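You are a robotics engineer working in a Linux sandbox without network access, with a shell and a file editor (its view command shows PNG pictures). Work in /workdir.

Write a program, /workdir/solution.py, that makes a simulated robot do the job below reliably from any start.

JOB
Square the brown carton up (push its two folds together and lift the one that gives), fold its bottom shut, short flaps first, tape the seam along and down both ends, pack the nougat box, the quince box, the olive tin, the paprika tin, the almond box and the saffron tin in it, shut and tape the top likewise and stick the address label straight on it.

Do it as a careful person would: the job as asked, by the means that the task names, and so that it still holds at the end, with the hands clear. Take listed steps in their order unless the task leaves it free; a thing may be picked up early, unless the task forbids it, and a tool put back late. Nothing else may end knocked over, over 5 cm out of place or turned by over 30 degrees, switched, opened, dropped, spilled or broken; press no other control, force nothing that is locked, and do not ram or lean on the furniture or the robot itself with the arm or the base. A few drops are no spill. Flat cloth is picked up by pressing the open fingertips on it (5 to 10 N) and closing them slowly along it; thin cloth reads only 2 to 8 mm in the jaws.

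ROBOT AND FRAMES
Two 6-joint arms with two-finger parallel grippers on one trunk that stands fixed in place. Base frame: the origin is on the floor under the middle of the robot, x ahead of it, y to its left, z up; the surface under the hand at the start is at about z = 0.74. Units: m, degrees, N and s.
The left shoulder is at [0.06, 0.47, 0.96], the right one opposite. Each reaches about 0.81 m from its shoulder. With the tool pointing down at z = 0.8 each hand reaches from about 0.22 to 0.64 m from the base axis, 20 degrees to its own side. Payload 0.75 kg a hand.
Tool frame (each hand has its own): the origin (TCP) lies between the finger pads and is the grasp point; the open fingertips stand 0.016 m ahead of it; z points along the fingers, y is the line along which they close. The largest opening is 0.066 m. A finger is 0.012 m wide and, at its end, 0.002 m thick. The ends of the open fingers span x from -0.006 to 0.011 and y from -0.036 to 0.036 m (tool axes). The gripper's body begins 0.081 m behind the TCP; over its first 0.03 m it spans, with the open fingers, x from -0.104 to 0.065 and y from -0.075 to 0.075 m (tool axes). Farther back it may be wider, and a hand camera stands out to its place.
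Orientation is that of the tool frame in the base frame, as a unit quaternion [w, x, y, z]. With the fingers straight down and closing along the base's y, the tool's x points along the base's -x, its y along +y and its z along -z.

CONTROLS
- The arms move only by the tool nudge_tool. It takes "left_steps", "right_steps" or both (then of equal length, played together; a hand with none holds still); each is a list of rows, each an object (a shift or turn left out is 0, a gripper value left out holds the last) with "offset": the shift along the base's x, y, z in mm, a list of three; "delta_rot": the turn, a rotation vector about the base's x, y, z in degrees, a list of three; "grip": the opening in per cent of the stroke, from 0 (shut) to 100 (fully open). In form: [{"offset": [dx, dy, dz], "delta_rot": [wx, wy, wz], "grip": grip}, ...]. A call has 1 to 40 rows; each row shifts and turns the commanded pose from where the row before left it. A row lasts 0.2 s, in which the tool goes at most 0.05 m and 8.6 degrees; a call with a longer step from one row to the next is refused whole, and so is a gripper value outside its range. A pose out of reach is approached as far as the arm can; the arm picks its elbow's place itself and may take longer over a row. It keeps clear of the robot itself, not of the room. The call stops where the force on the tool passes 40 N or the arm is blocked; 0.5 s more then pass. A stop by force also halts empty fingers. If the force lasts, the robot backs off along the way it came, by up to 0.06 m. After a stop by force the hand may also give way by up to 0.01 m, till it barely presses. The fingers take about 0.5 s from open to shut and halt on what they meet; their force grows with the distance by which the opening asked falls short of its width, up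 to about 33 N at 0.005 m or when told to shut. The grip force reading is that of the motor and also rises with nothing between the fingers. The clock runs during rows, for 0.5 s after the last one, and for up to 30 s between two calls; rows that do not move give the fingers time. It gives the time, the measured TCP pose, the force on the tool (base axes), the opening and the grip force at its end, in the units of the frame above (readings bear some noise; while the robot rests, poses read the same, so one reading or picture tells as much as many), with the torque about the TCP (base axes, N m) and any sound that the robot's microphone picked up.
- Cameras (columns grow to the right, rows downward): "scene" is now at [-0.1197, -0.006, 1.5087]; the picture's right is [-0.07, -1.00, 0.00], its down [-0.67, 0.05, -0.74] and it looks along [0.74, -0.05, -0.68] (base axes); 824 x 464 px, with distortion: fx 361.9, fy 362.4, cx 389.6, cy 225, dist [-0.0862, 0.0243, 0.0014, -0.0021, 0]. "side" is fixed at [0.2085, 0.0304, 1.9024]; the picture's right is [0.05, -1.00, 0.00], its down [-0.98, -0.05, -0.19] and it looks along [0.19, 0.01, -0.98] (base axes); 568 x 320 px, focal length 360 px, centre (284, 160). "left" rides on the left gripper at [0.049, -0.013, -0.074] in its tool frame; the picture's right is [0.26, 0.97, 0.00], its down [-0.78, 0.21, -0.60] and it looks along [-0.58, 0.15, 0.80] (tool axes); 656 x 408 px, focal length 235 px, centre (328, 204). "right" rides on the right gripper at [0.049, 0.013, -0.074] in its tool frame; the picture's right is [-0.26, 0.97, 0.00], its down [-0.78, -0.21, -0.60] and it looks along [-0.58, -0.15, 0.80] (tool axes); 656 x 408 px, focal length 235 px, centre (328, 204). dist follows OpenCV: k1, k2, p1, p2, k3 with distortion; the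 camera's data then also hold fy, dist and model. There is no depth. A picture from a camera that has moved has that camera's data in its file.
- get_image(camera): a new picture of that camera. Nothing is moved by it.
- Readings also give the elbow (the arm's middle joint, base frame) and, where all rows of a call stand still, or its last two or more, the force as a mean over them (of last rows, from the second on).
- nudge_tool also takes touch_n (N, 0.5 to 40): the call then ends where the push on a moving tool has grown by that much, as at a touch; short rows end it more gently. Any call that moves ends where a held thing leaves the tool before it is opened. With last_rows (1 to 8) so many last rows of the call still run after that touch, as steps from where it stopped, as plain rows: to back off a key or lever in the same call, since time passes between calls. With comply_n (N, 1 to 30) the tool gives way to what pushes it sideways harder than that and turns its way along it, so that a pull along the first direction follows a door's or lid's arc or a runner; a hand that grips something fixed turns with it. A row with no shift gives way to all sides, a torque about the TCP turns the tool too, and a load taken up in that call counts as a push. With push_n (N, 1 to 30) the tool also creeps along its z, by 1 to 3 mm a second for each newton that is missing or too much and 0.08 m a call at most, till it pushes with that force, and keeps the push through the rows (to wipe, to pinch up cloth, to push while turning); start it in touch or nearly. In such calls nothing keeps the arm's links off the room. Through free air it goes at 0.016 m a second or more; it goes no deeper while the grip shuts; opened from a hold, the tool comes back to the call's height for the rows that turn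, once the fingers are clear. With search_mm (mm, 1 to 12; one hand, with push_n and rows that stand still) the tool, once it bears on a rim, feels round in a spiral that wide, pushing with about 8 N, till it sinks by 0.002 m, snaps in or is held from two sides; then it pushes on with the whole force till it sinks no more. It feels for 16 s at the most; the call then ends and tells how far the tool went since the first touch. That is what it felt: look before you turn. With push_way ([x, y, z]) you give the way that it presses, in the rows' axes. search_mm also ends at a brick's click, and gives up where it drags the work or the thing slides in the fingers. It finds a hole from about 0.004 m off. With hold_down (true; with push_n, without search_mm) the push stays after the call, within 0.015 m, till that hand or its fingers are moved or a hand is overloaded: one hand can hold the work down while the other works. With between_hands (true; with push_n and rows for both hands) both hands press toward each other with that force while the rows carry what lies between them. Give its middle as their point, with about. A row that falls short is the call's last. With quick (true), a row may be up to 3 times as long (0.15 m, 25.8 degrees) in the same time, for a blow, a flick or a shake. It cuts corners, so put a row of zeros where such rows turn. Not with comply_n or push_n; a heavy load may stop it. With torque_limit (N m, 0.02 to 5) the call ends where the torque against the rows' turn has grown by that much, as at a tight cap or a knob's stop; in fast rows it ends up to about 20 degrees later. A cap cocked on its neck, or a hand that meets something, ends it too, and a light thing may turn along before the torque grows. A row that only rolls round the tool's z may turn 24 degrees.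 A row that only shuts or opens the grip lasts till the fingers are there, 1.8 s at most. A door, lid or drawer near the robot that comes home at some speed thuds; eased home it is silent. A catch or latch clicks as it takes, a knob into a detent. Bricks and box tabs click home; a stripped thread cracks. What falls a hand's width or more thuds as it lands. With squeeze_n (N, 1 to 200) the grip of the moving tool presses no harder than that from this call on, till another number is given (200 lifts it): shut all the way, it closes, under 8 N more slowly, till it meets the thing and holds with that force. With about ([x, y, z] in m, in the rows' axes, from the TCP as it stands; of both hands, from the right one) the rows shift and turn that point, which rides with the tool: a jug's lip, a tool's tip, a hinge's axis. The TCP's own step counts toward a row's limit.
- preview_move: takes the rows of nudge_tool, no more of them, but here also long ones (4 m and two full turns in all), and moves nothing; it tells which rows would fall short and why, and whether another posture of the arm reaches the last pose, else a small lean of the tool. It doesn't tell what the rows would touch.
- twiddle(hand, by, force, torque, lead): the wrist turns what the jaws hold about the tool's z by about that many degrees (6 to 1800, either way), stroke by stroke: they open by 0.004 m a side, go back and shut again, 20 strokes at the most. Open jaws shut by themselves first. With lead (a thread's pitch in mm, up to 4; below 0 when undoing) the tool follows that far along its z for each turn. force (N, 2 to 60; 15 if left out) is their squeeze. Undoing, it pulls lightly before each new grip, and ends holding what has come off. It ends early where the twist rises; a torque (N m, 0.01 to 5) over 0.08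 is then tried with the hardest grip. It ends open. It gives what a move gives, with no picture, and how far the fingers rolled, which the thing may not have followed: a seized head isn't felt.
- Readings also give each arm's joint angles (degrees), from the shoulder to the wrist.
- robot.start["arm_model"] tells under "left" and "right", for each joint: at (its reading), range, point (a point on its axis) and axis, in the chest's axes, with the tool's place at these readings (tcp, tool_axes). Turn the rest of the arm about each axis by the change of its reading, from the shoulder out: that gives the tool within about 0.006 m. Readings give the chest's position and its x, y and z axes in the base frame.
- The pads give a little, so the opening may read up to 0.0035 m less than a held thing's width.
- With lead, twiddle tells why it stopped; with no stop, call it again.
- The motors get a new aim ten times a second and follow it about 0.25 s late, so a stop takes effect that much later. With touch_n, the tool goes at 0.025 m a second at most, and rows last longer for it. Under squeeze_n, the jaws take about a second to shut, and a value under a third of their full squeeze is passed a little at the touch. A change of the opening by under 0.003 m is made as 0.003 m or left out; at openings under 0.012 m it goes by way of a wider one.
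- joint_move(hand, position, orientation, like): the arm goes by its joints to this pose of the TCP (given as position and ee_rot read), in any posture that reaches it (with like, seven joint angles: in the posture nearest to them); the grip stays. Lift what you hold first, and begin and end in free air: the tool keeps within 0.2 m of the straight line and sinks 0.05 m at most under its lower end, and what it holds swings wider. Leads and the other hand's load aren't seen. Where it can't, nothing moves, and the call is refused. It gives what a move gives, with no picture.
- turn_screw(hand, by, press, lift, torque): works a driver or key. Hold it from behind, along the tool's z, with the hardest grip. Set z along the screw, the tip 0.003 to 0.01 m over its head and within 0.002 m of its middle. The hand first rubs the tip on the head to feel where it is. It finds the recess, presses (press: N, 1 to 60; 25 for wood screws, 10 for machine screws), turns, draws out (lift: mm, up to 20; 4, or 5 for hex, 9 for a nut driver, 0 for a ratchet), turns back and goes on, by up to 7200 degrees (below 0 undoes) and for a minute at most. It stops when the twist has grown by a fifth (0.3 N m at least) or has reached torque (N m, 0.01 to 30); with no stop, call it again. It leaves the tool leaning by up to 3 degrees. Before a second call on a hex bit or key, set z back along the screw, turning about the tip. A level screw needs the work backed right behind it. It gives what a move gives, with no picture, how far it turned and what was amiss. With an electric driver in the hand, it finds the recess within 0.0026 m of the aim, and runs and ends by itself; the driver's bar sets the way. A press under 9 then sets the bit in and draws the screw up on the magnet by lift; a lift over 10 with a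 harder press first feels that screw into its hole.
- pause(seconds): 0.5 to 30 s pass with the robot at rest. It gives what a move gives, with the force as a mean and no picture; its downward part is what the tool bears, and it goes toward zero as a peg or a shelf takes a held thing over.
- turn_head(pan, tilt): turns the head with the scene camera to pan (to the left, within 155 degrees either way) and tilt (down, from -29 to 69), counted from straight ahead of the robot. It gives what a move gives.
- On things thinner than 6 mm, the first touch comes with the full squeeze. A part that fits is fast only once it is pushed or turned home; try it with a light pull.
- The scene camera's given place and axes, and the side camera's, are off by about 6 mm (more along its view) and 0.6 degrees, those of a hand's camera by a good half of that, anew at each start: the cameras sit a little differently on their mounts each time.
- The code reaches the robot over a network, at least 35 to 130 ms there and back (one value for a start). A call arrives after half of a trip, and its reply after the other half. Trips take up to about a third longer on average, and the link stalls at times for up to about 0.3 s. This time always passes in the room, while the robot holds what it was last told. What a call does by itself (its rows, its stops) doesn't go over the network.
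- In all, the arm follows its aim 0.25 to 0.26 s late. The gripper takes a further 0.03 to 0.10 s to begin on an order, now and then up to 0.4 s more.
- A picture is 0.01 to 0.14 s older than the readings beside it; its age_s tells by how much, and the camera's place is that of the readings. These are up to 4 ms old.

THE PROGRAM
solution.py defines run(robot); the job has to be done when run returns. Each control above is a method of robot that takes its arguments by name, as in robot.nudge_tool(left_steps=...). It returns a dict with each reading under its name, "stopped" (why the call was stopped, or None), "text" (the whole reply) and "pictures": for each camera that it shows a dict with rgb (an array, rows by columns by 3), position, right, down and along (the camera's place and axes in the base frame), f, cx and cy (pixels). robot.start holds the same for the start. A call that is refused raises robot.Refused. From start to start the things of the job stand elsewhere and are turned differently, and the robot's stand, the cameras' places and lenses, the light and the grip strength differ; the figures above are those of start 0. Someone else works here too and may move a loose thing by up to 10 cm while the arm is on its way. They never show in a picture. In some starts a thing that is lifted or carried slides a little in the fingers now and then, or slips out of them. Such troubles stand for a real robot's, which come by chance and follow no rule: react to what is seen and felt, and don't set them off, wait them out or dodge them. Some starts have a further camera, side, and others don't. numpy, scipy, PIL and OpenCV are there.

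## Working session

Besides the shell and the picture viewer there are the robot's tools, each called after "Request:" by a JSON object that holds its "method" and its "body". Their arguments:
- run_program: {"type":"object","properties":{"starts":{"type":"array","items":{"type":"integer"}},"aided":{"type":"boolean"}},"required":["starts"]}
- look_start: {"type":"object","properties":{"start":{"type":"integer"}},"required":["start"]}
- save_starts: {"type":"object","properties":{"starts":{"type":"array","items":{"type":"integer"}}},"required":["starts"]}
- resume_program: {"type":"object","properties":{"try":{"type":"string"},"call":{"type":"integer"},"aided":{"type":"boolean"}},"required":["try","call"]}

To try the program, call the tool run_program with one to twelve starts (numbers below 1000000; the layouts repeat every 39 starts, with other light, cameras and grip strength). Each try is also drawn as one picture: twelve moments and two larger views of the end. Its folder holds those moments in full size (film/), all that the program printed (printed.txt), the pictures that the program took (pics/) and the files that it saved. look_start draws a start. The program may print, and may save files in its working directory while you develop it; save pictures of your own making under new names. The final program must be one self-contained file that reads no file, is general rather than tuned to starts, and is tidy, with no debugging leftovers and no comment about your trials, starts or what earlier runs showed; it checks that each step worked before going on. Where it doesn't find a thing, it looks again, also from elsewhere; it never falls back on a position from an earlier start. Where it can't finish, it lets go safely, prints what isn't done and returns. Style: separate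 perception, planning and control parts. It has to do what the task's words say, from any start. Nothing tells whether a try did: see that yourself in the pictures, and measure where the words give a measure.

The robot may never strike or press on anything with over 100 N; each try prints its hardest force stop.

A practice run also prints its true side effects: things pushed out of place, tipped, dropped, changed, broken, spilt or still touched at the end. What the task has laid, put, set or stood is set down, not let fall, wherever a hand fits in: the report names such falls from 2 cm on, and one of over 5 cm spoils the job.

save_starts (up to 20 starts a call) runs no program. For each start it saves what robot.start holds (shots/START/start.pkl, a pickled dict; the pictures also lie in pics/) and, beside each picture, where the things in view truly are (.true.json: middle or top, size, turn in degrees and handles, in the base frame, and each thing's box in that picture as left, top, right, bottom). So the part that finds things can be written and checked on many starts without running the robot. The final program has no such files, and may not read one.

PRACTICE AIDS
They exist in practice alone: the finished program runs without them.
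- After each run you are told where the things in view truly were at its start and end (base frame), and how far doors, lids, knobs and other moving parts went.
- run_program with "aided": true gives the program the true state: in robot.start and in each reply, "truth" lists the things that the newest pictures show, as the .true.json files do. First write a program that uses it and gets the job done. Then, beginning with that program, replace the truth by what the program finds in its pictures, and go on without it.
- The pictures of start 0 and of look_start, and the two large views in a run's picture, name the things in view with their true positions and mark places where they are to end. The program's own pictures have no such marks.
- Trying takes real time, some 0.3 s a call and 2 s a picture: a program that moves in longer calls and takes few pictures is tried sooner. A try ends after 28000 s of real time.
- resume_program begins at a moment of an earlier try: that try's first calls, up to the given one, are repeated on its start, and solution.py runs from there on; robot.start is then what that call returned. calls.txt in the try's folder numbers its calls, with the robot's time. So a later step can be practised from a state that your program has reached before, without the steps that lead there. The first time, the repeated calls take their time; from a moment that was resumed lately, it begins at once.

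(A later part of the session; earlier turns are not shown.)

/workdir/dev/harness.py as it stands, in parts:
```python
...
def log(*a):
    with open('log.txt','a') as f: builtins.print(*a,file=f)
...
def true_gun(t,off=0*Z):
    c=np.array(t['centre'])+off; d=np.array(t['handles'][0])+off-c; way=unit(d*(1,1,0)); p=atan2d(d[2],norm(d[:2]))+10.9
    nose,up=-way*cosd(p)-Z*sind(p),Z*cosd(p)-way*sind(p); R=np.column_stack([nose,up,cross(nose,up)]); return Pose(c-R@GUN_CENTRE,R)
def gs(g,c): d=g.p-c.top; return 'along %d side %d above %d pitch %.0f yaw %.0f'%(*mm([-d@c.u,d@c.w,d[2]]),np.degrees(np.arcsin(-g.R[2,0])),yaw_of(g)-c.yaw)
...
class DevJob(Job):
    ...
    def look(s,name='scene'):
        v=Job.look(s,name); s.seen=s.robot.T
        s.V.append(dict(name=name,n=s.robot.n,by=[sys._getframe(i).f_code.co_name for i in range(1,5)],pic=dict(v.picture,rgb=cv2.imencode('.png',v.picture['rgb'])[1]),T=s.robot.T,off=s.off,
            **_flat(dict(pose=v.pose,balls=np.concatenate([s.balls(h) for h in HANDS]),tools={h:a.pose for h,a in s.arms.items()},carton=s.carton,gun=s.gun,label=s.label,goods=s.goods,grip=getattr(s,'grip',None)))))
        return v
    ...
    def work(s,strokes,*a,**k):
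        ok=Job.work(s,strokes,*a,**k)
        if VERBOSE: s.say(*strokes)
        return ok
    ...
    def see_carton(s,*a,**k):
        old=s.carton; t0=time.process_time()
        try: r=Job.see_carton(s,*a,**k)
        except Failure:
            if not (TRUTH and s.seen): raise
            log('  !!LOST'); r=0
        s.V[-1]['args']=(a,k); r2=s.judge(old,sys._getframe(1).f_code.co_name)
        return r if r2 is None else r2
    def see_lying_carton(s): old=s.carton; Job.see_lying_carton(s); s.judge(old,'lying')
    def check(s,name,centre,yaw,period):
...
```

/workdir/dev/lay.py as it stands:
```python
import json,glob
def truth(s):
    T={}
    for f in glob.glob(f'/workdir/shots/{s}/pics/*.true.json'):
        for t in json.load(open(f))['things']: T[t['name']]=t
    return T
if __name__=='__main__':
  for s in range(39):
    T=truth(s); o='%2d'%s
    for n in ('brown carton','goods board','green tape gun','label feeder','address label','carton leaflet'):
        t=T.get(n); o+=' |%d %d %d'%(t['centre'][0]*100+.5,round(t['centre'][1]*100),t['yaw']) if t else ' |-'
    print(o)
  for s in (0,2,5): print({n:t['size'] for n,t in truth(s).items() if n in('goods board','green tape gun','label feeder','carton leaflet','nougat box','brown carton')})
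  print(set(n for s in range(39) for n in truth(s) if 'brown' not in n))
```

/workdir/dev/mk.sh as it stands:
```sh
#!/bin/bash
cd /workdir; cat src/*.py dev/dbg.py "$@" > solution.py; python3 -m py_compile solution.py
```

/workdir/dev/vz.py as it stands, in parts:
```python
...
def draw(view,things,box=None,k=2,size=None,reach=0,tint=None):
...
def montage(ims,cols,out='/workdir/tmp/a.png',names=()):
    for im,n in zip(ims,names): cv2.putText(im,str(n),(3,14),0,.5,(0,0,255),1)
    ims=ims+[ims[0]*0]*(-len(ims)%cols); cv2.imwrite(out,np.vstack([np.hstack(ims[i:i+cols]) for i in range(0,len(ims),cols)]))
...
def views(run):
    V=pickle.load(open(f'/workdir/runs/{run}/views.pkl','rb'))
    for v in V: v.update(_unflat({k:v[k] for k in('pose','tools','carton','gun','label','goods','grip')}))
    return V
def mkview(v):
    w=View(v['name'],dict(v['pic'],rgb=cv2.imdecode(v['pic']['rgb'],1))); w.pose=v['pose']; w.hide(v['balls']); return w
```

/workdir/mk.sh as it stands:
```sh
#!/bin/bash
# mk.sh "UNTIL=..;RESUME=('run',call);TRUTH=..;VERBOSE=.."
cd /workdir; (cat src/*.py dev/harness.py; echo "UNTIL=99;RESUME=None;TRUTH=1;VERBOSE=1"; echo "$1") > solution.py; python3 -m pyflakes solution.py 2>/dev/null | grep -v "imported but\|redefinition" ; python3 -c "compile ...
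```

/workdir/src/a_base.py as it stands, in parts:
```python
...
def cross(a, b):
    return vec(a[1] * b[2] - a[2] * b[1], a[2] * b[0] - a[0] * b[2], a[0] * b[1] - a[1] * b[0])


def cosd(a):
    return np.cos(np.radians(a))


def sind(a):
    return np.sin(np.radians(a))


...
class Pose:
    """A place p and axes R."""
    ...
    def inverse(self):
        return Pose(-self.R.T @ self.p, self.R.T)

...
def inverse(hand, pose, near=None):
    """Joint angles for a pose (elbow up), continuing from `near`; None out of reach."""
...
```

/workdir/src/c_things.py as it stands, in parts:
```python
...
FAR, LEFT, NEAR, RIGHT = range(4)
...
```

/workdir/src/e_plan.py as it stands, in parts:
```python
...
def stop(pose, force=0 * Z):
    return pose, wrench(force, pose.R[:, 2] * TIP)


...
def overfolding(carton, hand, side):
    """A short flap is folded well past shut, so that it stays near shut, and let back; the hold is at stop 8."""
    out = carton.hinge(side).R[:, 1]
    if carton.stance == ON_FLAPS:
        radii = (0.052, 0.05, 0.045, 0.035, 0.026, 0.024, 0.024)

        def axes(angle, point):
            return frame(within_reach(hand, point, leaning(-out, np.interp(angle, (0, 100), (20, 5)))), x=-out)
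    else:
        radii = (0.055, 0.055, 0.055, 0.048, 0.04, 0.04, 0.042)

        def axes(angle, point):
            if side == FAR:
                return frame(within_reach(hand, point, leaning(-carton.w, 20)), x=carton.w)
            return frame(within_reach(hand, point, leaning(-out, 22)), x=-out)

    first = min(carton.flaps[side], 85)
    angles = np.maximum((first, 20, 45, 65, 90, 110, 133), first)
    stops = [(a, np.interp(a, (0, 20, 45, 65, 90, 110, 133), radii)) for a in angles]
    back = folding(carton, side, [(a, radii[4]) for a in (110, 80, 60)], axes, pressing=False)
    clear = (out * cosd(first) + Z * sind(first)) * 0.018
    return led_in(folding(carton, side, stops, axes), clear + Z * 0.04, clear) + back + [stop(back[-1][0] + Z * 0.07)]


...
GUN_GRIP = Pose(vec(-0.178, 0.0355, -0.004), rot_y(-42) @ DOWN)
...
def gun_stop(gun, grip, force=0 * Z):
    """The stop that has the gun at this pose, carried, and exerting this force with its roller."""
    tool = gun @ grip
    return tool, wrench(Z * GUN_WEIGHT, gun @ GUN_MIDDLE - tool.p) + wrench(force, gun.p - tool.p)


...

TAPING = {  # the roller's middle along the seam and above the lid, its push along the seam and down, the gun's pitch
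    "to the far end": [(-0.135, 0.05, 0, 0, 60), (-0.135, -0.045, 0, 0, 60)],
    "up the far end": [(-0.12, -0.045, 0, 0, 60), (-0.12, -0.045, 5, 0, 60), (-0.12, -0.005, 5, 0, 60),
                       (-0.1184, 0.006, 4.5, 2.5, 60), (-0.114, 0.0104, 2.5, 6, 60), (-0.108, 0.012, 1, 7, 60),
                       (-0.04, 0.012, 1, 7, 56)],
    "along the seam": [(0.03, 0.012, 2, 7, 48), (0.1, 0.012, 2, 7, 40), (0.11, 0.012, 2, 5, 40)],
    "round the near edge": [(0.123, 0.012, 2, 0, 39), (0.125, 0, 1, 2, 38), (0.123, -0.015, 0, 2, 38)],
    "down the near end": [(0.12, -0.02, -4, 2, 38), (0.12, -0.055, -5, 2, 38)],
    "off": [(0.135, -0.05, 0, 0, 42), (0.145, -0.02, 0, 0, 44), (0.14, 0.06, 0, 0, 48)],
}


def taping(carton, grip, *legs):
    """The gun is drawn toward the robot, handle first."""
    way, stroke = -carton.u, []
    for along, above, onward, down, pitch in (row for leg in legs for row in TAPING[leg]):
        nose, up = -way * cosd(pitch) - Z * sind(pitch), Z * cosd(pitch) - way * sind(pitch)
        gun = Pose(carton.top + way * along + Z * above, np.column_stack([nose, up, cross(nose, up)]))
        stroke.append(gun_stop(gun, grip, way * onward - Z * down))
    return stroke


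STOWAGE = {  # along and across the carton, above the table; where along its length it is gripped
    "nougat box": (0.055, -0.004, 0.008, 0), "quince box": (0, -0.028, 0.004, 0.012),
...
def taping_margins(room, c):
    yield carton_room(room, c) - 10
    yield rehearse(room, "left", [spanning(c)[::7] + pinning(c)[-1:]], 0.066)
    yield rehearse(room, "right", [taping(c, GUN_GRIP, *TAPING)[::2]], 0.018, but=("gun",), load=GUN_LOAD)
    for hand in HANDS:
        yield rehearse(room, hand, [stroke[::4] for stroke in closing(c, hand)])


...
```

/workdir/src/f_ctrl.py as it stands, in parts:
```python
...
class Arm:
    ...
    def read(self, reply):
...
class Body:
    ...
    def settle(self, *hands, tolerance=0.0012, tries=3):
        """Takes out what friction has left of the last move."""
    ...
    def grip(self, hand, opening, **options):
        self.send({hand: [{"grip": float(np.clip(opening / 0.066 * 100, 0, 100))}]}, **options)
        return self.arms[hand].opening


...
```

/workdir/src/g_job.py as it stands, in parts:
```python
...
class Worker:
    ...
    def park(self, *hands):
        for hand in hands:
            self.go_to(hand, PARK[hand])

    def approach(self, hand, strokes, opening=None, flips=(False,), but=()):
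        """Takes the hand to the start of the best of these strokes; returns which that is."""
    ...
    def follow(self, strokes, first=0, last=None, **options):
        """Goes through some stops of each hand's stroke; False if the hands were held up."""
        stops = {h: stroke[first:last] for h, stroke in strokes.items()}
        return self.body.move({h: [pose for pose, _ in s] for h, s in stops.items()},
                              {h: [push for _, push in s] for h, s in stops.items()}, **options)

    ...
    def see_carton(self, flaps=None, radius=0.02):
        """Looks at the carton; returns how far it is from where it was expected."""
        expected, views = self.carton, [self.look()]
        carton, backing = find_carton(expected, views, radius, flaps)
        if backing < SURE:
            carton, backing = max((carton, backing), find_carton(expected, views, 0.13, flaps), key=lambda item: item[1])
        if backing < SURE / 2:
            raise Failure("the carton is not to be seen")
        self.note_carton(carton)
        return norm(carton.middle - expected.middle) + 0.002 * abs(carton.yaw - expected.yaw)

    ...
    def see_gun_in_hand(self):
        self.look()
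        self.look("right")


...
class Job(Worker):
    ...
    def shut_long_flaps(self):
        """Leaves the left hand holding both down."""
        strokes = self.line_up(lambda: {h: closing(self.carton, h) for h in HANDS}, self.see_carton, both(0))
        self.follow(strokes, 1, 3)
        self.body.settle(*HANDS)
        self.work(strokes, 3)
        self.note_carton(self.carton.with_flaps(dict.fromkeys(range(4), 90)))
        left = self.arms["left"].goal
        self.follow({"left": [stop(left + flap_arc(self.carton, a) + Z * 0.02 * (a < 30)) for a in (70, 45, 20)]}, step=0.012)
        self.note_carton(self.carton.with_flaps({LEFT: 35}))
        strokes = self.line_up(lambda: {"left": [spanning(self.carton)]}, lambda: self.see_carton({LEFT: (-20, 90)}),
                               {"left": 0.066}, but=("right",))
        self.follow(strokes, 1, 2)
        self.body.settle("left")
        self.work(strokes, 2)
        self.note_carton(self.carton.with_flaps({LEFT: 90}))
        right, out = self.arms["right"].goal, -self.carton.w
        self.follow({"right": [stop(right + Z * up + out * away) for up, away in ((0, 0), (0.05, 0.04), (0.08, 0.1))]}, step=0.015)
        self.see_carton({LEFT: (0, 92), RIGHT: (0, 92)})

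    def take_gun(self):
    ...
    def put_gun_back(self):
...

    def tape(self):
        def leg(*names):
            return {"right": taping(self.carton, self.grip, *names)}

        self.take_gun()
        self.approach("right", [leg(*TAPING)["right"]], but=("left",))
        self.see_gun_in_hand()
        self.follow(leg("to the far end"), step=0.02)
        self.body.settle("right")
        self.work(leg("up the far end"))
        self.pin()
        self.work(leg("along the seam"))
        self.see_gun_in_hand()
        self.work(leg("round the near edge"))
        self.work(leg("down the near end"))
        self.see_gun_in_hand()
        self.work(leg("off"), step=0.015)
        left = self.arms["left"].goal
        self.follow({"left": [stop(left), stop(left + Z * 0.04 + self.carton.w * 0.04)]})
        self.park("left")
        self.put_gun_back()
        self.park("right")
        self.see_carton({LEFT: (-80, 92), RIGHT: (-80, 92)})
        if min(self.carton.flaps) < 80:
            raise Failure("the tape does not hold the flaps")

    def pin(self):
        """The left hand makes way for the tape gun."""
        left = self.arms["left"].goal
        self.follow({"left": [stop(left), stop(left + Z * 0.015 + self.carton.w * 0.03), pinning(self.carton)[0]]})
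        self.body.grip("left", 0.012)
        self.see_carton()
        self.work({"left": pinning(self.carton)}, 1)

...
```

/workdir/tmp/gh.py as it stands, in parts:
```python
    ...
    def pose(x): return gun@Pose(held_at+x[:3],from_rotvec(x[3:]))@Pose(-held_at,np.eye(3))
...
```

View /workdir/tmp/a.png

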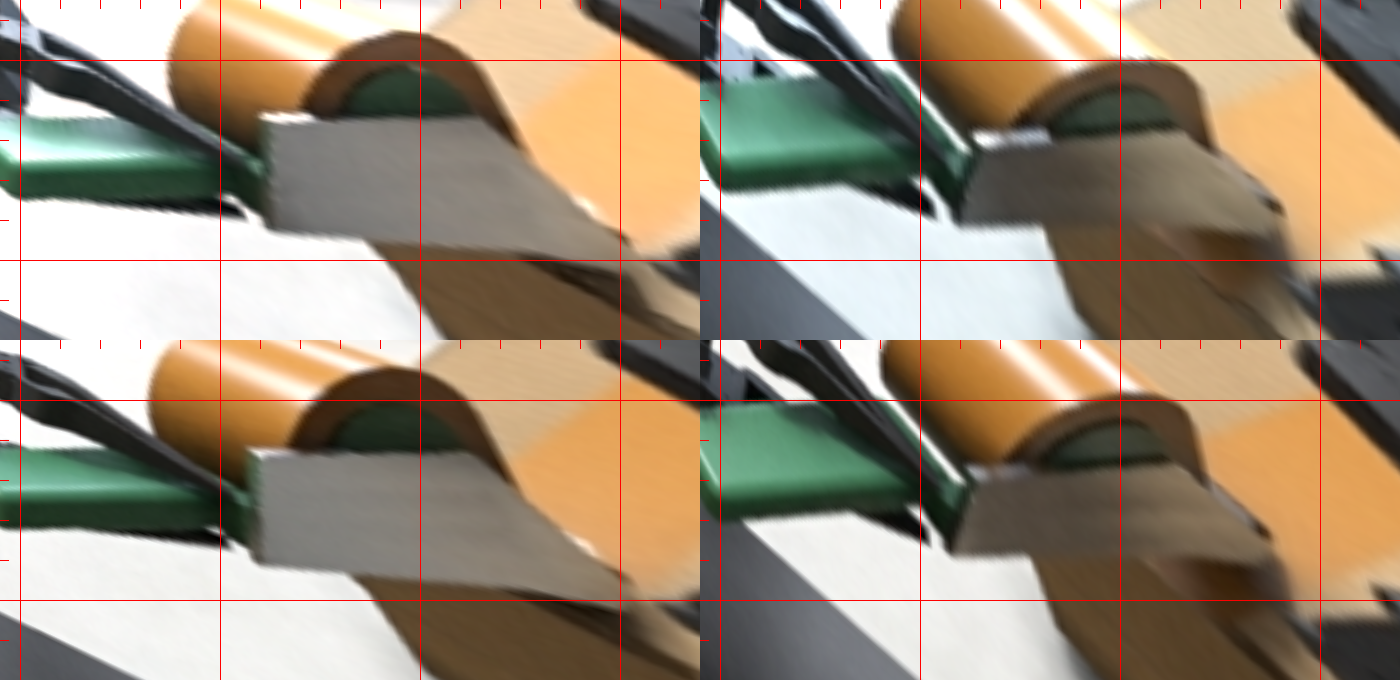

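```bash
cd /workdir && python3 - <<'E'
import re
p='src/e_plan.py'; s=open(p).read()
a=s.index("TAPING = {"); b=s.index("STOWAGE = {")
s=s[:a]+'''TAPING = {  # the roller's middle along the seam and above the lid, its push along the seam and down, the gun's pitch
    "to the far end": [(-0.135, 0.05, 0, 0, 60), (-0.135, -0.04, 0, 0, 60)],
    "up the far end": [(-0.12, -0.04, 0, 0, 60), (-0.115, -0.04, 5, 0, 60), (-0.115, -0.005, 5, 0, 60),
                       (-0.112, 0.006, 4.5, 2.5, 60), (-0.106, 0.0104, 2.5, 6, 60), (-0.098, 0.012, 1, 7, 60),
                       (-0.03, 0.012, 1, 7, 56)],
    "along the seam": [(0.03, 0.012, 1, 7, 48), (0.095, 0.012, 1, 7, 41)],
    "to the near edge": [(0.121, 0.012, 1, 7, 40)],
    "down the near end": [(0.121, -0.005, 0, 3, 39), (0.119, -0.015, -2, 2, 38), (0.115, -0.02, -4, 2, 38), (0.11, -0.05, -5, 2, 38)],
    "off": [(0.125, -0.045, 0, 0, 42), (0.135, -0.02, 0, 0, 44), (0.13, 0.06, 0, 0, 48)],
}


def taping(carton, grip, *legs, lag=0):
    """The gun is drawn toward the robot, handle first; lag is how far the roller trails, as the gun gives in the jaws."""
    way, stroke = -carton.u, []
    for along, above, onward, down, pitch in (row for leg in legs for row in TAPING[leg]):
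        nose, up = -way * cosd(pitch) - Z * sind(pitch), Z * cosd(pitch) - way * sind(pitch)
        gun = Pose(carton.top + way * (along + lag) + Z * above, np.column_stack([nose, up, cross(nose, up)]))
        stroke.append(gun_stop(gun, grip, way * onward - Z * down))
    return stroke


'''+s[b:]
s=s.replace('''        radii = (0.052, 0.05, 0.045, 0.035, 0.026, 0.024, 0.024)
''','''        deepest, radii = 143, (0.052, 0.05, 0.045, 0.035, 0.026, 0.024, 0.024)
''').replace('''        radii = (0.055, 0.055, 0.055, 0.048, 0.04, 0.04, 0.042)
''','''        deepest, radii = 137, (0.055, 0.055, 0.055, 0.048, 0.04, 0.04, 0.042)
''').replace("(first, 20, 45, 65, 90, 110, 133), first","(first, 20, 45, 65, 90, 110, deepest), first").replace("(0, 20, 45, 65, 90, 110, 133), radii","(0, 20, 45, 65, 90, 110, deepest), radii")
s=s.replace("[taping(c, GUN_GRIP, *TAPING)[::2]]","[taping(c, GUN_GRIP, *TAPING, lag=0.015)[::2]]")
open(p,'w').write(s)
p='src/g_job.py'; s=open(p).read()
a=s.index("    def tape(self):"); b=s.index("    def pin(self):")
s=s[:a]+'''    def tape(self):
        def leg(*names, lag=0):
            return {"right": taping(self.carton, self.grip, *names, lag=lag)}

        self.take_gun()
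        self.approach("right", [leg(*TAPING)["right"]], but=("left",))
        self.follow(leg("to the far end"), step=0.02)
        self.body.settle("right")
        self.work(leg("up the far end"), 0, 2)
        self.see_gun_in_hand()
        self.work(leg("up the far end"), 2)
        self.pin()
        self.work(leg("along the seam"))
        heights = []
        for lag in np.arange(-0.012, 0.055, 0.006):
            self.work(leg("to the near edge", lag=lag))
            self.see_gun_in_hand()
            heights.append((self.arms["right"].pose @ self.grip.inverse()).p[2])
            if heights[-1] < max(heights) - 0.007:
                break
        self.work(leg("down the near end", lag=lag), 0, 2)
        self.see_gun_in_hand()
        self.work(leg("down the near end", lag=lag), 2)
        self.see_gun_in_hand()
        self.work(leg("off", lag=lag), step=0.015)
        left = self.arms["left"].goal
        self.follow({"left": [stop(left), stop(left + Z * 0.04 + self.carton.w * 0.04)]})
        self.park("left")
        self.put_gun_back()
        self.park("right")
        self.see_carton()

'''+s[b:]
s=s.replace('''        self.see_carton({LEFT: (0, 92), RIGHT: (0, 92)})
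''','''        self.see_carton()
''')
s=s.replace('''        self.look()
        self.look("right")


# ====''','''        self.look()


# ====''')
open(p,'w').write(s)
p='dev/harness.py'; s=open(p).read()
s=s.replace("    def see_lying_carton(s):","""    def see_gun_in_hand(s):
        s.look(); t=s.seen.get('green tape gun'); log('   gun %d read'%s.robot.n,gs(s.arms['right'].pose@s.grip.inverse(),s.carton),'| true',t and gs(true_gun(t,s.off),s.carton),t and t['tilt'])
    def see_lying_carton(s):""")
open(p,'w').write(s)
E
./mk.sh "RESUME=('073_start17',158);UNTIL=7"
```

```text
(no output)
```

Request:
{"method": "resume_program", "body": {"try": "073_start17", "call": 158, "aided": true}}

```text
start 17: the program ran to its end; ended at 582 s after 131 calls; force stops 6, the hardest at 47 N; side effects: pc olive is still touched; parcel back top is still touched; parcel front top is still touched; parcel back bottom is still touched; picture: runs/074_start17/film.png
truly, at the start (base frame, m): brown carton middle [0.406, 0.068, 0.742], turned -90.0 degrees; nougat box middle [0.415, 0.449, 0.762], turned 79.0 degrees; brown carton inside top [0.363, 0.068, 0.813], turned -90.0 degrees; quince box middle [0.484, 0.383, 0.767], turned 79.0 degrees; olive tin middle [0.503, 0.485, 0.765], turned 79.0 degrees; paprika tin middle [0.56, 0.358, 0.77], turned 79.0 degrees; almond box middle [0.582, 0.469, 0.768], turned 79.0 degrees; saffron tin middle [0.634, 0.401, 0.762], turned 79.0 degrees; address label middle [0.437, -0.415, 0.815], turned -90.0 degrees; brown carton back bottom flap middle [0.322, -0.072, 0.751], turned to 0.0 degrees (shut 90.0, open 0.0); brown carton front bottom flap middle [0.322, 0.068, 0.742], turned to 0.0 degrees (shut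 90.0, open 0.0); brown carton left bottom flap middle [0.326, 0.103, 0.748], turned to 0.0 degrees (shut 90.0, open 0.0); brown carton back wall middle [0.405, -0.072, 0.751], turned to 178.0 degrees (shut 90.0, open 0.0); brown carton left wall middle [0.406, 0.103, 0.748], turned to 2.0 degrees (shut 90.0, open 0.0); goods board middle [0.513, 0.43, 0.745], turned 79.0 degrees; brown carton back top flap middle [0.489, -0.072, 0.751], turned to 0.0 degrees (shut 90.0, open 0.0)
truly, at the end (base frame, m): brown carton middle [0.292, -0.003, 0.847], turned 77.0 degrees; nougat box middle [0.356, 0.271, 0.752], turned -171.0 degrees; quince box middle [0.438, 0.278, 0.757], turned -92.0 degrees; olive tin middle [0.347, 0.141, 0.967], turned 160.0 degrees; paprika tin middle [0.56, 0.358, 0.77], turned 79.0 degrees; almond box middle [0.582, 0.469, 0.768], turned 79.0 degrees; saffron tin middle [0.634, 0.401, 0.762], turned 79.0 degrees; address label middle [0.437, -0.415, 0.815], turned -90.0 degrees; brown carton left bottom flap middle [0.333, 0.05, 0.931], turned to 88.6 degrees (shut 90.0, open 0.0); brown carton back bottom flap middle [0.361, 0.11, 0.87], turned to 53.6 degrees (shut 90.0, open 0.0); brown carton left wall middle [0.286, 0.044, 0.964], turned to 87.2 degrees (shut 90.0, open 0.0); brown carton back wall middle [0.291, 0.138, 0.873], turned to 92.8 degrees (shut 90.0, open 0.0); brown carton front bottom flap middle [0.363, 0.024, 0.857], turned to 51.1 degrees (shut 90.0, open 0.0); brown carton left top flap middle [0.207, 0.044, 0.959], turned to 0.8 degrees (shut 90.0, open 0.0); brown carton back top flap middle [0.207, 0.139, 0.869], turned to -1.4 degrees (shut 90.0, open 0.0); brown carton right wall middle [0.297, 0.091, 0.756],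 turned to 87.2 degrees (shut 90.0, open 0.0)
truly, parts that move: brown carton back bottom flap turns from 90 (shut) to 0 (open) degrees: 0 at the start, -8.3 to 90.4 on the way, 53.6 at the end; brown carton front bottom flap turns from 90 (shut) to 0 (open) degrees: 0 at the start, -0.1 to 90.4 on the way, 51.1 at the end; brown carton left bottom flap turns from 90 (shut) to 0 (open) degrees: 0 at the start, 0 to 135.3 on the way, 88.6 at the end; brown carton back wall turns from 90 (shut) to 0 (open) degrees: 178 at the start, 45 to 178 on the way, 92.8 at the end; brown carton left wall turns from 90 (shut) to 0 (open) degrees: 2 at the start, 2 to 135 on the way, 87.2 at the end; brown carton back top flap turns from 90 (shut) to 0 (open) degrees: 0 at the start, -3.5 to 3.6 on the way, -1.4 at the end; brown carton front top flap turns from 90 (shut) to 0 (open) degrees: 0 at the start, 0 to 7.6 on the way, 7.6 at the end; brown carton left top flap turns from 90 (shut) to 0 (open) degrees: 0 at the start, 0 to 0.8 on the way, 0.8 at the end
```

```bash
cd /workdir && cut -c1-230 runs/074_start17/log.txt | head -90
```

```text
== taping the bottom call 158 t353
  t369 take_gun r:[385, -283, 864] sh[0, 0, 1] F[-1, 0, -6] w21.8
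  t383 tape r:[426, 1, 1042] sh[-5, 3, -1] F[10, 5, -3] w22.4
   gun 178 read along -119 side -6 above -39 pitch 60 yaw -1 | true along -130 side -13 above -44 pitch 57 yaw -7 87
  t388 tape r:[354, -53, 1087] sh[-14, 4, 2] F[14, 8, 3] w23.7
  pin 182 on [373, -31] y32 c89.5 [90, 84, 90, 90] d [1, 0] -0.7 -0.3
  t394 pin l:[310, -4, 926] sh[-2, 0, 2] F[0, -1, 20] w12.0
  t399 tape r:[192, -136, 1059] sh[3, 2, 6] F[3, 2, 2] w23.1
  t400 tape r:[179, -144, 1057] sh[1, 2, 5] F[2, 2, 2] w23.1
   gun 186 read along 116 side -1 above 3 pitch 42 yaw -0 | true along 93 side -11 above 10 pitch 36 yaw -3 83
  t401 tape r:[174, -147, 1057] sh[1, 2, 6] F[2, 3, 1] w23.1
   gun 188 read along 122 side -1 above 3 pitch 42 yaw -0 | true along 97 side -10 above 11 pitch 36 yaw -2 83
  t402 tape r:[168, -151, 1056] sh[2, 2, 6] F[2, 2, 1] w23.1
   gun 190 read along 128 side -1 above 3 pitch 42 yaw -0 | true along 103 side -11 above 12 pitch 35 yaw -3 83
  t403 tape r:[159, -153, 1054] sh[6, 1, 8] F[0, 0, -5] w22.1
   gun 192 read along 139 side 3 above -1 pitch 43 yaw 0 | true along 131 side -16 above -8 pitch 42 yaw -5 87
  t404 tape r:[156, -157, 1048] sh[4, 3, 15] F[2, 4, -3] w21.8
   gun 194 read along 148 side -1 above -10 pitch 44 yaw -0 | true along 137 side -16 above -13 pitch 43 yaw -5 87
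  t406 tape r:[155, -158, 1028] sh[3, 2, 3] F[-3, -3, -1] w21.8
   gun 196 read along 137 side -1 above -20 pitch 39 yaw -0 | true along 126 side -17 above -24 pitch 38 yaw -5 87
  t407 tape r:[159, -152, 996] sh[7, 1, 1] F[-10, -6, 2] w21.8
   gun 198 read along 130 side 3 above -53 pitch 39 yaw 0 | true along 123 side -16 above -60 pitch 39 yaw -6 89
  t410 tape r:[169, -149, 1125] sh[1, 1, 0] F[-1, -2, -6] w21.8
  t425 put_gun_back r:[386, -282, 768] sh[-1, -1, -3] F[-3, -2, 8] w21.6
  green tape gun 209  [-4, -1, 0] 0 tilt 0
  tape 211 on [377, -29] y32 c92.1 [90, 88, 89, 53] !!VISION on [378, -29] y30 c90.9 [90, 88, 90, 89]
== turning the carton over call 211 t435
  line_up 216 on [376, -29] y32 c92.1 [89, 53, 89, 53] !!VISION on [378, -30] y31 c92.5 [90, 87, 89, 53]
  t456 turn_over l:[329, 46, 864] sh[0, 1, 2] F[-7, 11, 2] w65.5 r:[424, -104, 857] sh[0, -1, 0] F[6, -8, -2] w0.0
  t469 turn_over l:[353, 76, 784] sh[-1, 0, -3] F[-4, 5, 9] w65.5 r:[451, -75, 779] sh[-4, -1, 0] F[-5, -2, 1] w0.0
  turn_over 227 up [389, 33] y34 c92.0 [0, 1, 13, 4] ODD !!VISION up [380, 57] y40 c88.0 [-5, 7, 13, 4]
== packing the goods call 227 t481
  line_up 230 up [388, 32] y34 c90.1 [0, 1, 0, 0] ODD !!VISION up [380, 55] y33 c91.9 [0, 1, 13, 4]
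  t498 splay l:[319, 131, 830] sh[0, 2, 1] F[-2, 1, 1] w29.4 r:[446, -65, 817] sh[14, -8, 11] F[0, 0, 2] w29.9
  t503 splay l:[319, 133, 828] sh[0, 0, 2] F[0, 1, 0] w29.4 r:[454, -73, 817] sh[5, 1, 11] F[2, 2, -1] w29.9
  held ly [361, 70] y34 c89.9  ODD
  t505 splay l:[321, 132, 888] sh[-1, -1, -4] F[0, 1, -3] w29.4 r:[471, -79, 893] sh[-12, 8, -12] F[0, 2, -2] w29.9
  !!LOST
  splay 243 ly [334, 112] y34 c89.9  !!VISION up [388, 32] y34 c90.1 [0, -73, 0, -73]
  nougat box 245  [2, 0, 0] -1 tilt 0
  line_up 251 ly [334, 112] y34 c89.9  d [1, 0] -0.5 -0.1
  !254 t531 send stopped in row 7 (left hand): the force on the tool passed its limit at 47 N (the readings are from after the  
  !255 t533 send stopped in row 7 (left hand): the force on the tool passed its limit at 42 N (the readings are from after the  
  t533 pack l:[362, 87, 915] sh[0, 0, 0] F[-1, 1, 4] w40.8
  !257 t536 send stopped in row 6 (left hand): the force on the tool passed its limit at 45 N (the readings are from after the  
  quince box 260  [1, -2, 0] -1 tilt 0
  line_up 267 ly [331, 115] y34 c89.9  d [1, 0] -0.7 -0.1
  !271 t555 send stopped in row 7 (left hand): the force on the tool passed its limit at 43 N (the readings are from after the  
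  !272 t557 send stopped in row 9 (left hand): the force on the tool passed its limit at 41 N (the readings are from after the  
  t557 pack l:[368, 73, 931] sh[0, 0, 0] F[0, 2, 4] w45.5
  !274 t561 send stopped in row 6 (left hand): the force on the tool passed its limit at 46 N (the readings are from after the  
  olive tin 277  [0, 0, 0] 0 tilt 0
  line_up 286 ly [292, 84] y62 c87.2  ODD !!VISION ly [330, 112] y-0 c91.0 
  !287 t579 send stopped in row 5 (left hand): the arm was blocked (hand on something outside); the commanded pose is now the m 
  !288 t580 send stopped in row 3 (left hand): the arm was blocked (hand on something outside); the commanded pose is now the m 
  !289 t582 send stopped in row 3 (left hand): the arm was blocked (hand on something outside); the commanded pose is now the m 
Traceback (most recent call last):
  File "solution.py", line 2218, in pack
    strokes = self.line_up(lambda: {"left": [stowing(name, half, self.carton)]}, self.see_carton, {"left": None})
  File "solution.py", line 1800, in line_up
    chosen = {h: self.approach(h, strokes, openings[h], (flips or {}).get(h, (False,)), (*ways, *but))
                 
  File "solution.py", line 1790, in approach
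    self.go_to(hand, q, opening)
    
  File "solution.py", line 1778, in go_to
    raise Failure(f"the {hand} arm is held up on its way")
<run_path>.Failure: the left arm is held up on its way

cpu 6
```

View /workdir/runs/074_start17/film.png

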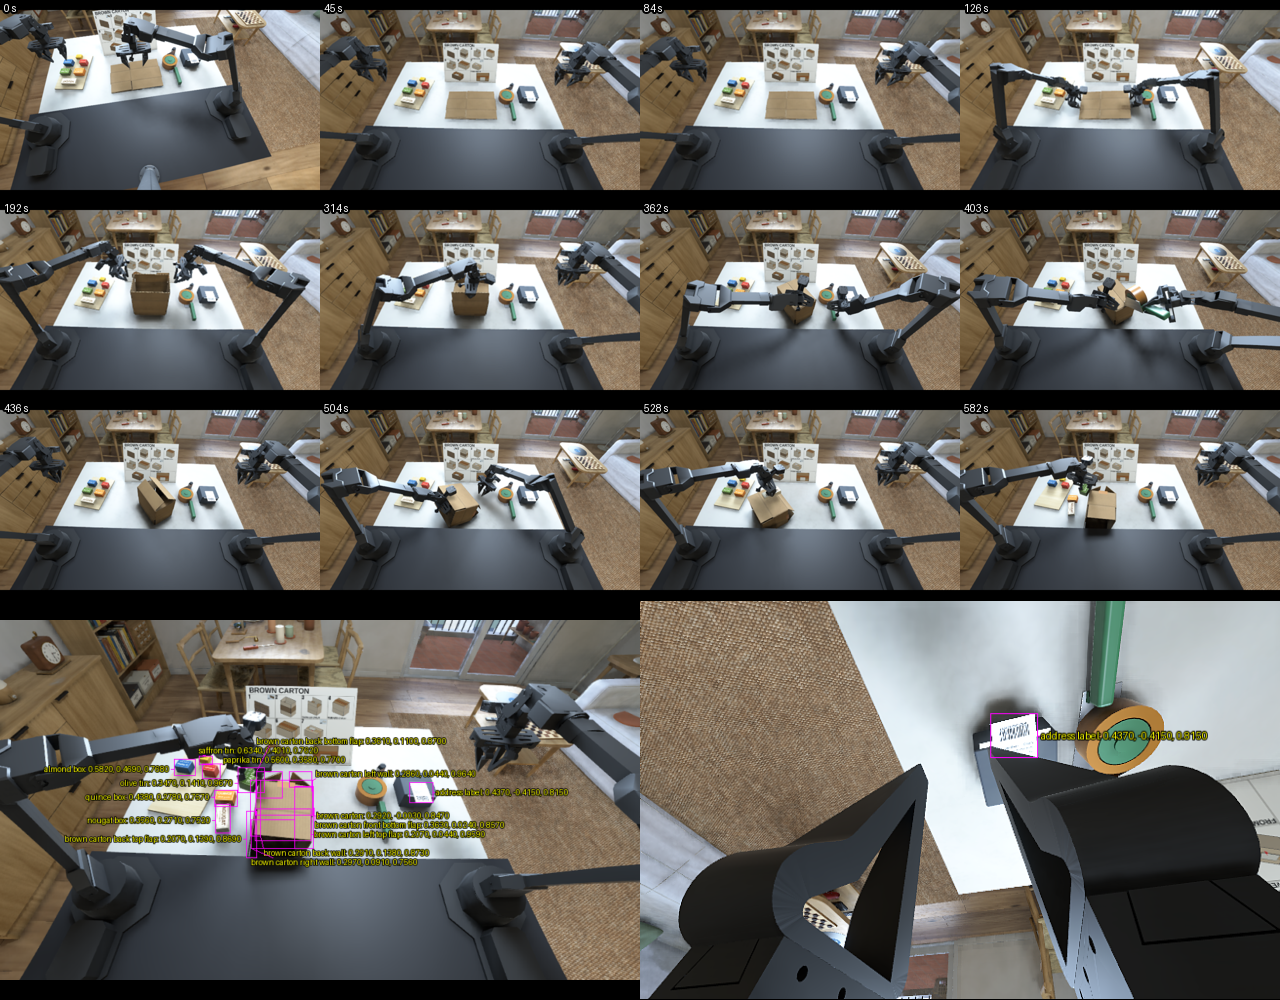

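```bash
cd /workdir && export PYTHONPATH=dev:$PYTHONPATH OMP_NUM_THREADS=1; python3 - <<'E'
from vz import *
V=views('074_start17'); ims=[];N=[]
for v in V:
    if v['name']=='scene' and v['n'] in (178,182,186,192,198,211):
        w=mkview(v); w.clear[:]=1; ims.append(draw(w,[],box=(335,150,515,300),size=(504,420))); N.append(v['n'])
montage(ims,3,names=N)
E
```

```text
(no output)
```

View /workdir/tmp/a.png

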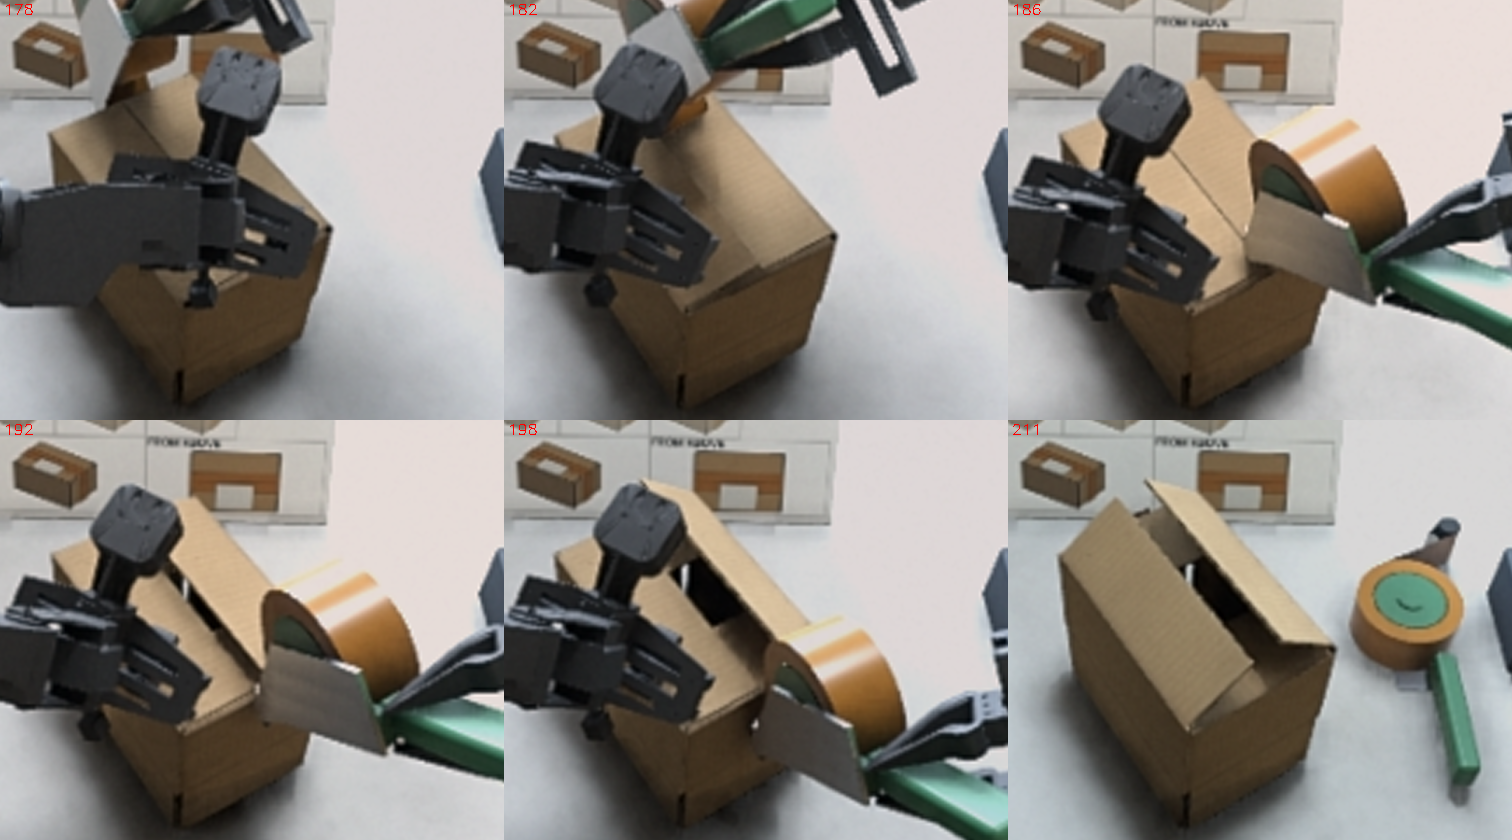

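```bash
cd /workdir && ls runs | tr '\n' ' '; for r in runs/0[456]*_start17 runs/070_start17; do echo "$r: $(ls $r/pics 2>/dev/null | wc -l) $(grep -c -i 'gun' $r/printed.txt)"; done | tr '\n' ';'; ls *.md tmp/*.md 2>/dev/null; sed -n 95,117p tmp/steps.py | cut -c1-250
```

```text
003_start0 004_start0 005_start11 006_start17 007_start17 008_start17 009_start17 010_start17 011_start17 012_start17 013_start17 014_start17 015_start17 015_start3 016_start17 016_start3 016_start5 017_start17 017_start3 018_start17 019_start17 020_start17 021_start17 022_start17 023_start17 024_start17 025_start17 026_start17 027_start17 028_start17 029_start17 030_start17 031_start17 032_start17 033_start17 034_start17 035_start17 036_start17 037_start17 038_start17 039_start17 040_start17 041_start17 042_start17 043_start17 044_start17 045_start17 046_start17 047_start17 048_start17 049_start17 050_start17 051_start17 052_start17 053_start17 054_start17 055_start17 056_start17 057_start17 058_start17 059_start17 060_start17 061_start17 062_start17 063_start17 064_start17 065_start17 066_start17 067_start17 068_start17 069_start17 070_start17 071_start14 071_start17 071_start2 071_start3 071_start35 072_start17 072_start3 073_start17 073_start3 074_start17 runs/040_start17: 32 0;runs/041_start17: 2 0;runs/042_start17: 2 0;runs/043_start17: 40 0;runs/044_start17: 40 0;runs/045_start17: 30 0;runs/046_start17: 34 0;runs/047_start17: 40 0;runs/048_start17: 44 0;runs/049_start17: 30 0;runs/050_start17: 18 0;runs/051_start17: 16 2;runs/052_start17: 22 0;runs/053_start17: 16 0;runs/054_start17: 40 0;runs/055_start17: 20 2;runs/056_start17: 4 4;runs/057_start17: 26 0;runs/058_start17: 22 0;runs/059_start17: 8 1;runs/060_start17: 28 0;runs/061_start17: 30 0;runs/062_start17: 24 0;runs/063_start17: 16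 0;runs/064_start17: 36 0;runs/065_start17: 32 0;runs/066_start17: 90 0;runs/067_start17: 50 0;runs/068_start17: 76 0;runs/069_start17: 34 0;runs/070_start17: 94 0;
def yaw_to(b,mid,uyaw,zgrip=.105):
    K,th,fl=truth_carton(b); m,u,w=box(K,th); w=w*np.sign(w[0]); u=u*np.sign(u[1])
    G=Pose(m+Z*zgrip-w*.0715,frame(-Z,y=w))
    turn=wrap(uyaw-atan2d(u[1],u[0]),180); shift=(mid-m)*vec(1,1,0)
    P=[G+Z*.04,G]+[G.turned(rot_z(turn*s),m)+shift*s+Z*.002 for s in np.linspace(0,1,9)]; P,q=choose(b,'left',[P,rolled(P)])
    b.go(b.left.goal+Z*.05,Pose([.36,-.25,1.0],DOWN)); b.travel({'left':q},grip={'left':.03}); b.go(left=P[1]); b.grip('left',0)
    b.go(left=P[2:],step=.015,free=False,say=True); b.grip('left',.03); b.go(left=b.left.goal+Z*.04)
def long_flaps(b):
    K,th,fl=truth_carton(b); m,u,w=box(K,th); w=w*np.sign(w[1]); u=u*np.sign(u[0])
    def paths(A,tq=.3): return pair(*[fold_path(h,m+Z*.049+s*w*.0715,-s*w,A,(45,35),0,.052,tq,x=s*w) for h,s in (('left',1),('right',-1))])
    p=paths([0]); L,R=p['left'][0],p['right'][0]
    b.travel({h:inverse(h,P) for h,P in (('left',L+w*.04+Z*.05),('right',R-w*.04+Z*.05))},grip={h:.03 for h in HANDS}); b.go(L+w*.015,R-w*.015); b.settle(*HANDS)
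    b.go(**paths((0,10,20,35,50,70,90)),step=.008,free=False,say=True)
def hand_over(b):
    top,t,left=seam(b)
    H=hold_pose(top,t,left,.06,0,35,42); print(both('left',H)); r=.0715-.033*sind(35)
    arc=lambda a: left*r*(1-sind(a))+Z*r*cosd(a)
    b.go(left=[b.left.goal+arc(70),b.left.goal+arc(45),b.left.goal+arc(20)+Z*.02],push={'left':0*Z},step=.012)
    jgo(b,'left',H+arc(35)+Z*.02,grip={'left':.066}); top,t,left=seam(b); H=hold_pose(top,t,left,.06,0,35,42); b.go(left=H+arc(38)); b.settle('left')
    A=(50,60,70,80,90); b.go(left=[H+arc(a) for a in A],push={'left':[wrench((-Z*sind(a)-left*cosd(a))*(a-45)/45*6,H.R[:,2]*TIP) for a in A]},step=.008,free=False,say=True)
    b.go(left=H,push={'left':wrench(-Z*17,H.R[:,2]*TIP)},free=False,say=True)
    b.go(right=[b.right.goal,b.right.goal+Z*.05-left*.04,b.right.goal+Z*.08-left*.12],push={'right':0*Z},step=.015); b.say('left')
```

```bash
cd /workdir && for n in 049 050 051 052 053 054 055 056 057 058 059 066 067 068 069 070; do echo "== $n $(ls runs/${n}_start17/pics | grep png | tr '\n' ' ' | sed 's/.png//g' | cut -c1-200)"; grep -h -i "roller\|gun" runs/${n}_start17/printed.txt | head -2 | cut -c1-160; done; ls runs/070_start17 runs/070_start17/film
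```

```text
== 049 227_left 228_side 229_scene 235_side 236_scene 239_side 240_scene 241_left 255_side 257_side 259_side 261_side 263_left 264_side 265_scene 
== 050 267_scene 268_side 269_scene 271_side 272_scene 275_left 277_left 278_side 279_scene 
== 051 268_scene 269_side 270_scene 272_side 273_scene 277_side 278_scene 280_scene 
    gun_move(b,[(top+t*.12-Z*.055,-t*2-Z*2,50)],t); gsay(b,GR,'scene','left')
  File "solution.py", line 609, in gun_move
== 052 281_scene 282_side 283_scene 286_scene 288_scene 290_scene 292_scene 294_scene 295_left 296_side 297_scene 
== 053 299_scene 300_side 301_scene 303_scene 305_scene 307_side 308_scene 312_left 
== 054 185_scene 186_side 187_scene 196_side 197_scene 204_side 205_scene 208_side 209_scene 225_side 226_scene 234_side 235_scene 237_side 238_scene 240_side 241_scene 244_scene 246_scene 247_left 
== 055 229_scene 230_side 236_side 237_scene 245_side 246_scene 248_side 249_scene 251_side 252_scene 
    gun_move(b,[(top+t*.03+Z*.012,-Z*4+t*2,48),(top+t*.108+Z*.012,-Z*4+t*2,40),(top+t*.123+Z*.012,t*2,39),(top+t*.125,t*1-Z*2,38)],t); print(b.right.q)
  File "solution.py", line 609, in gun_move
== 056 219_scene 220_side 
    take_gun(b)
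  File "solution.py", line 602, in take_gun
== 057 219_scene 220_side 227_side 228_scene 236_side 237_scene 239_side 240_scene 242_side 243_scene 246_scene 248_scene 249_left 
== 058 252_left 253_side 254_scene 256_scene 258_scene 260_scene 262_scene 263_right 264_side 265_side 266_scene 
== 059 268_scene 279_side 280_side 281_scene 
    b=Dev(robot); b.go(left=[b.left.goal,b.left.goal+Z*.03+Y*.03,b.left.goal+Z*.08+Y*.1],push={'left':0*Z}); put_gun(b); turn_over(b,vec(.38,-.005,.793))
== 066 325_scene 326_side 327_scene 339_side 340_scene 343_side 344_scene 348_side 349_scene 365_left 368_left 369_side 370_scene 371_side 372_scene 385_left 389_left 390_side 391_scene 392_side 393_scene 40
== 067 484_scene 485_side 486_scene 501_left 504_left 505_side 506_scene 507_side 508_scene 516_side 517_scene 520_side 521_scene 522_side 523_scene 530_side 531_scene 533_side 534_scene 536_side 537_scene 5
== 068 510_scene 511_side 512_scene 519_side 520_scene 523_side 524_scene 527_side 528_scene 529_side 530_scene 537_side 538_scene 540_side 541_scene 543_side 544_scene 545_side 546_scene 549_side 550_scene 
== 069 581_side 582_scene 585_side 586_scene 588_side 589_scene 591_side 592_scene 594_side 595_scene 597_side 598_scene 600_side 601_scene 613_side 614_side 615_scene 
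== 070 571_side 572_scene 580_scene 581_right 585_scene 586_right 587_side 588_scene 591_side 592_scene 594_side 595_scene 597_side 598_scene 600_side 601_scene 603_side 604_scene 606_side 607_scene 619_side
runs/070_start17:
calls.txt
film
film.png
log.txt
pics
printed.txt
solution.py
state.pkl

runs/070_start17/film:
00_605s.png
01_674s.png
02_691s.png
03_698s.png
04_706s.png
05_713s.png
06_717s.png
07_751s.png
08_753s.png
09_763s.png
10_775s.png
11_781s.png
```

```bash
cd /workdir && ls runs/070_start17/pics | grep png | tail -22 | tr '\n' ' '; ls runs/060_start17/pics | grep png | tr '\n' ' '; cut -c1-200 runs/070_start17/log.txt | head -30; python3 - <<'E'
import cv2,numpy as np
def c(f,b,s=(500,400)):
    im=cv2.imread('/workdir/runs/'+f+'.png'); return cv2.resize(im[b[1]:b[3],b[0]:b[2]] if b else im,s,interpolation=cv2.INTER_CUBIC)
L=[c('058_start17/pics/263_right',None),c('058_start17/pics/266_scene',(330,130,530,290)),c('053_start17/pics/312_left',None),c('059_start17/pics/281_scene',(330,130,530,290)),c('070_start17/pics/620_scene',(330,130,530,290)),c('053_start17/pics/308_scene',(330,130,530,290))]
cv2.imwrite('/workdir/tmp/a.png',np.vstack([np.hstack(L[:3]),np.hstack(L[3:])]))
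E
```

```text
634_scene.png 635_side.png 636_right.png 638_scene.png 639_side.png 640_right.png 641_side.png 642_scene.png 648_scene.png 649_side.png 651_scene.png 652_side.png 653_right.png 660_scene.png 661_side.png 662_left.png 666_scene.png 667_side.png 668_left.png 671_scene.png 672_side.png 673_left.png 269_scene.png 283_side.png 284_side.png 285_scene.png 296_side.png 297_scene.png 299_side.png 300_scene.png 302_side.png 303_scene.png 305_side.png 306_scene.png 308_side.png 309_scene.png    K mid [399, 1, 790] u 36 v [0.0, 0.0, 1.0] th 89.9 bt:90 ft:90 lb:89 lt:90 rt:90 err 1 8
t688 roller [508, 77, 790] sh [1, 2, 5] F [1, 2, -3] M [-14, 21, 2] w22.1 Lsh [-2, 0, 2] 
   gun ([490, 66, 950], 35.0, 90, [[437, 30, 1020]], [786, 1113]) expect [489, 64, 949] [440, 29, 1021] M [-9. 17.  5.] []
t693 roller [489, 71, 827] sh [7, 0, 8] F [3, 3, -7] M [23, -22, 6] w22.1 Lsh [-2, 0, 2] 
t695 roller [489, 61, 834] sh [-3, 2, 18] F [10, 8, -4] M [41, -51, 8] w22.4 Lsh [-2, 0, 2] 
t697 roller [443, 19, 848] sh [-12, 4, 4] F [12, 9, 2] M [0, 4, -1] w22.6 Lsh [-2, 0, 2] 
   gun ([416, 1, 994], 35.0, 91, [[357, -39, 1058]], [834, 1155]) expect [415, 0, 993] [361, -36, 1061] M [ 0.  4. -1.] []
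   K mid [399, 0, 790] u 36 v [0.0, 0.0, 1.0] th 89.9 bt:90 ft:90 lb:89 lt:90 rt:90 err 1 8
[[68, 26, 106, -71, 28, 99], [68, 26, 106, 109, -28, -81]]
   K mid [399, 0, 790] u 36 v [-0.0, -0.0, 1.0] th 89.9 bt:90 fb:90 ft:90 lb:89 lt:90 rt:90 err 2 8
t706 l:[334, 24, 857] sh[-1, -2, 2] F[-1, 0, 23] w11.7  
   K mid [399, 0, 790] u 36 v [-0.0, -0.0, 1.0] th 89.9 bt:90 fb:90 ft:90 lb:89 lt:90 rt:90 err 2 8
t709 roller [368, -17, 847] sh [6, 0, 5] F [3, 2, 3] M [27, -49, 7] w22.4 Lsh [-1, -2, 2] 
t712 roller [311, -58, 846] sh [7, 0, 6] F [3, 2, 2] M [38, -53, 6] w22.4 Lsh [-1, -2, 2] 
t714 roller [308, -64, 848] sh [-7, -5, -7] F [-2, -1, 2] M [-5, -6, -4] w22.1 Lsh [-1, -2, 2] 
t716 roller [318, -49, 819] sh [-16, -21, -34] F [-1, 1, 10] M [99, -125, 12] w26.0 Lsh [-1, -2, 2] 
t719 roller [287, -78, 900] sh [-1, -3, 1] F [-1, 0, -7] M [-12, 16, -5] w22.1 Lsh [-1, -2, 3] 
True [  46.    -8.8  129.7  127.9  -39.2 -100.6]
t733 r:[385, -283, 765] sh[1, 1, 0] F[-1, -2, 2] w21.8  
{'name': 'green tape gun', 'centre': [0.431, -0.268, 0.769], 'size': [0.307, 0.125, 0.058], 'yaw': -1.0, 'tilt': 0, 'foot_top_z': [0.74, 0.798], 'handles': [[0.337, -0.283, 0.769]]}
   K mid [399, 1, 790] u 36 v [-0.0, -0.0, 1.0] th 89.9 bt:90 fb:90 ft:90 lt:90 rt:90 err 1 7
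choose right 1 [  23.  -10.  163.   37.  -31. -110.] 5
0.0
t750 r:[415, -415, 882] sh[-2, 0, -1] F[0, 0, -2] w0.0  
   label ([454, -415, 849], [60, 90, 0], -91.0, 41, [820, 878])
t752 r:[416, -415, 946] sh[-2, 0, -2] F[0, 0, -1] w0.0  
   label ([455, -417, 913], [60, 90, 0], -91.0, 42, [883, 942])
   K mid [399, 1, 790] u 36 v [-0.0, -0.0, 1.0] th 89.9 bt:90 fb:90 ft:90 lt:90 rt:90 err 1 7
(np.float64(16.008423254367123), array([  60. ,   15.9,  115.7, -121.8,   26. ,   45.4])) (np.float64(16.00842325436713), array([  60. ,   15.9,  115.7,   58.2,  -26. , -134.6]))
   label ([427, -25, 883], [60, 90, 0], -55.0, 31, [860, 906])[ WARN:0@0.065] global loadsave.cpp:275 findDecoder imread_('/workdir/runs/070_start17/pics/620_scene.png'): can't open/read file: check file path/integrity
Traceback (most recent call last):
  File "<stdin>", line 4, in <module>
  File "<stdin>", line 3, in c
TypeError: 'NoneType' object is not subscriptable
```

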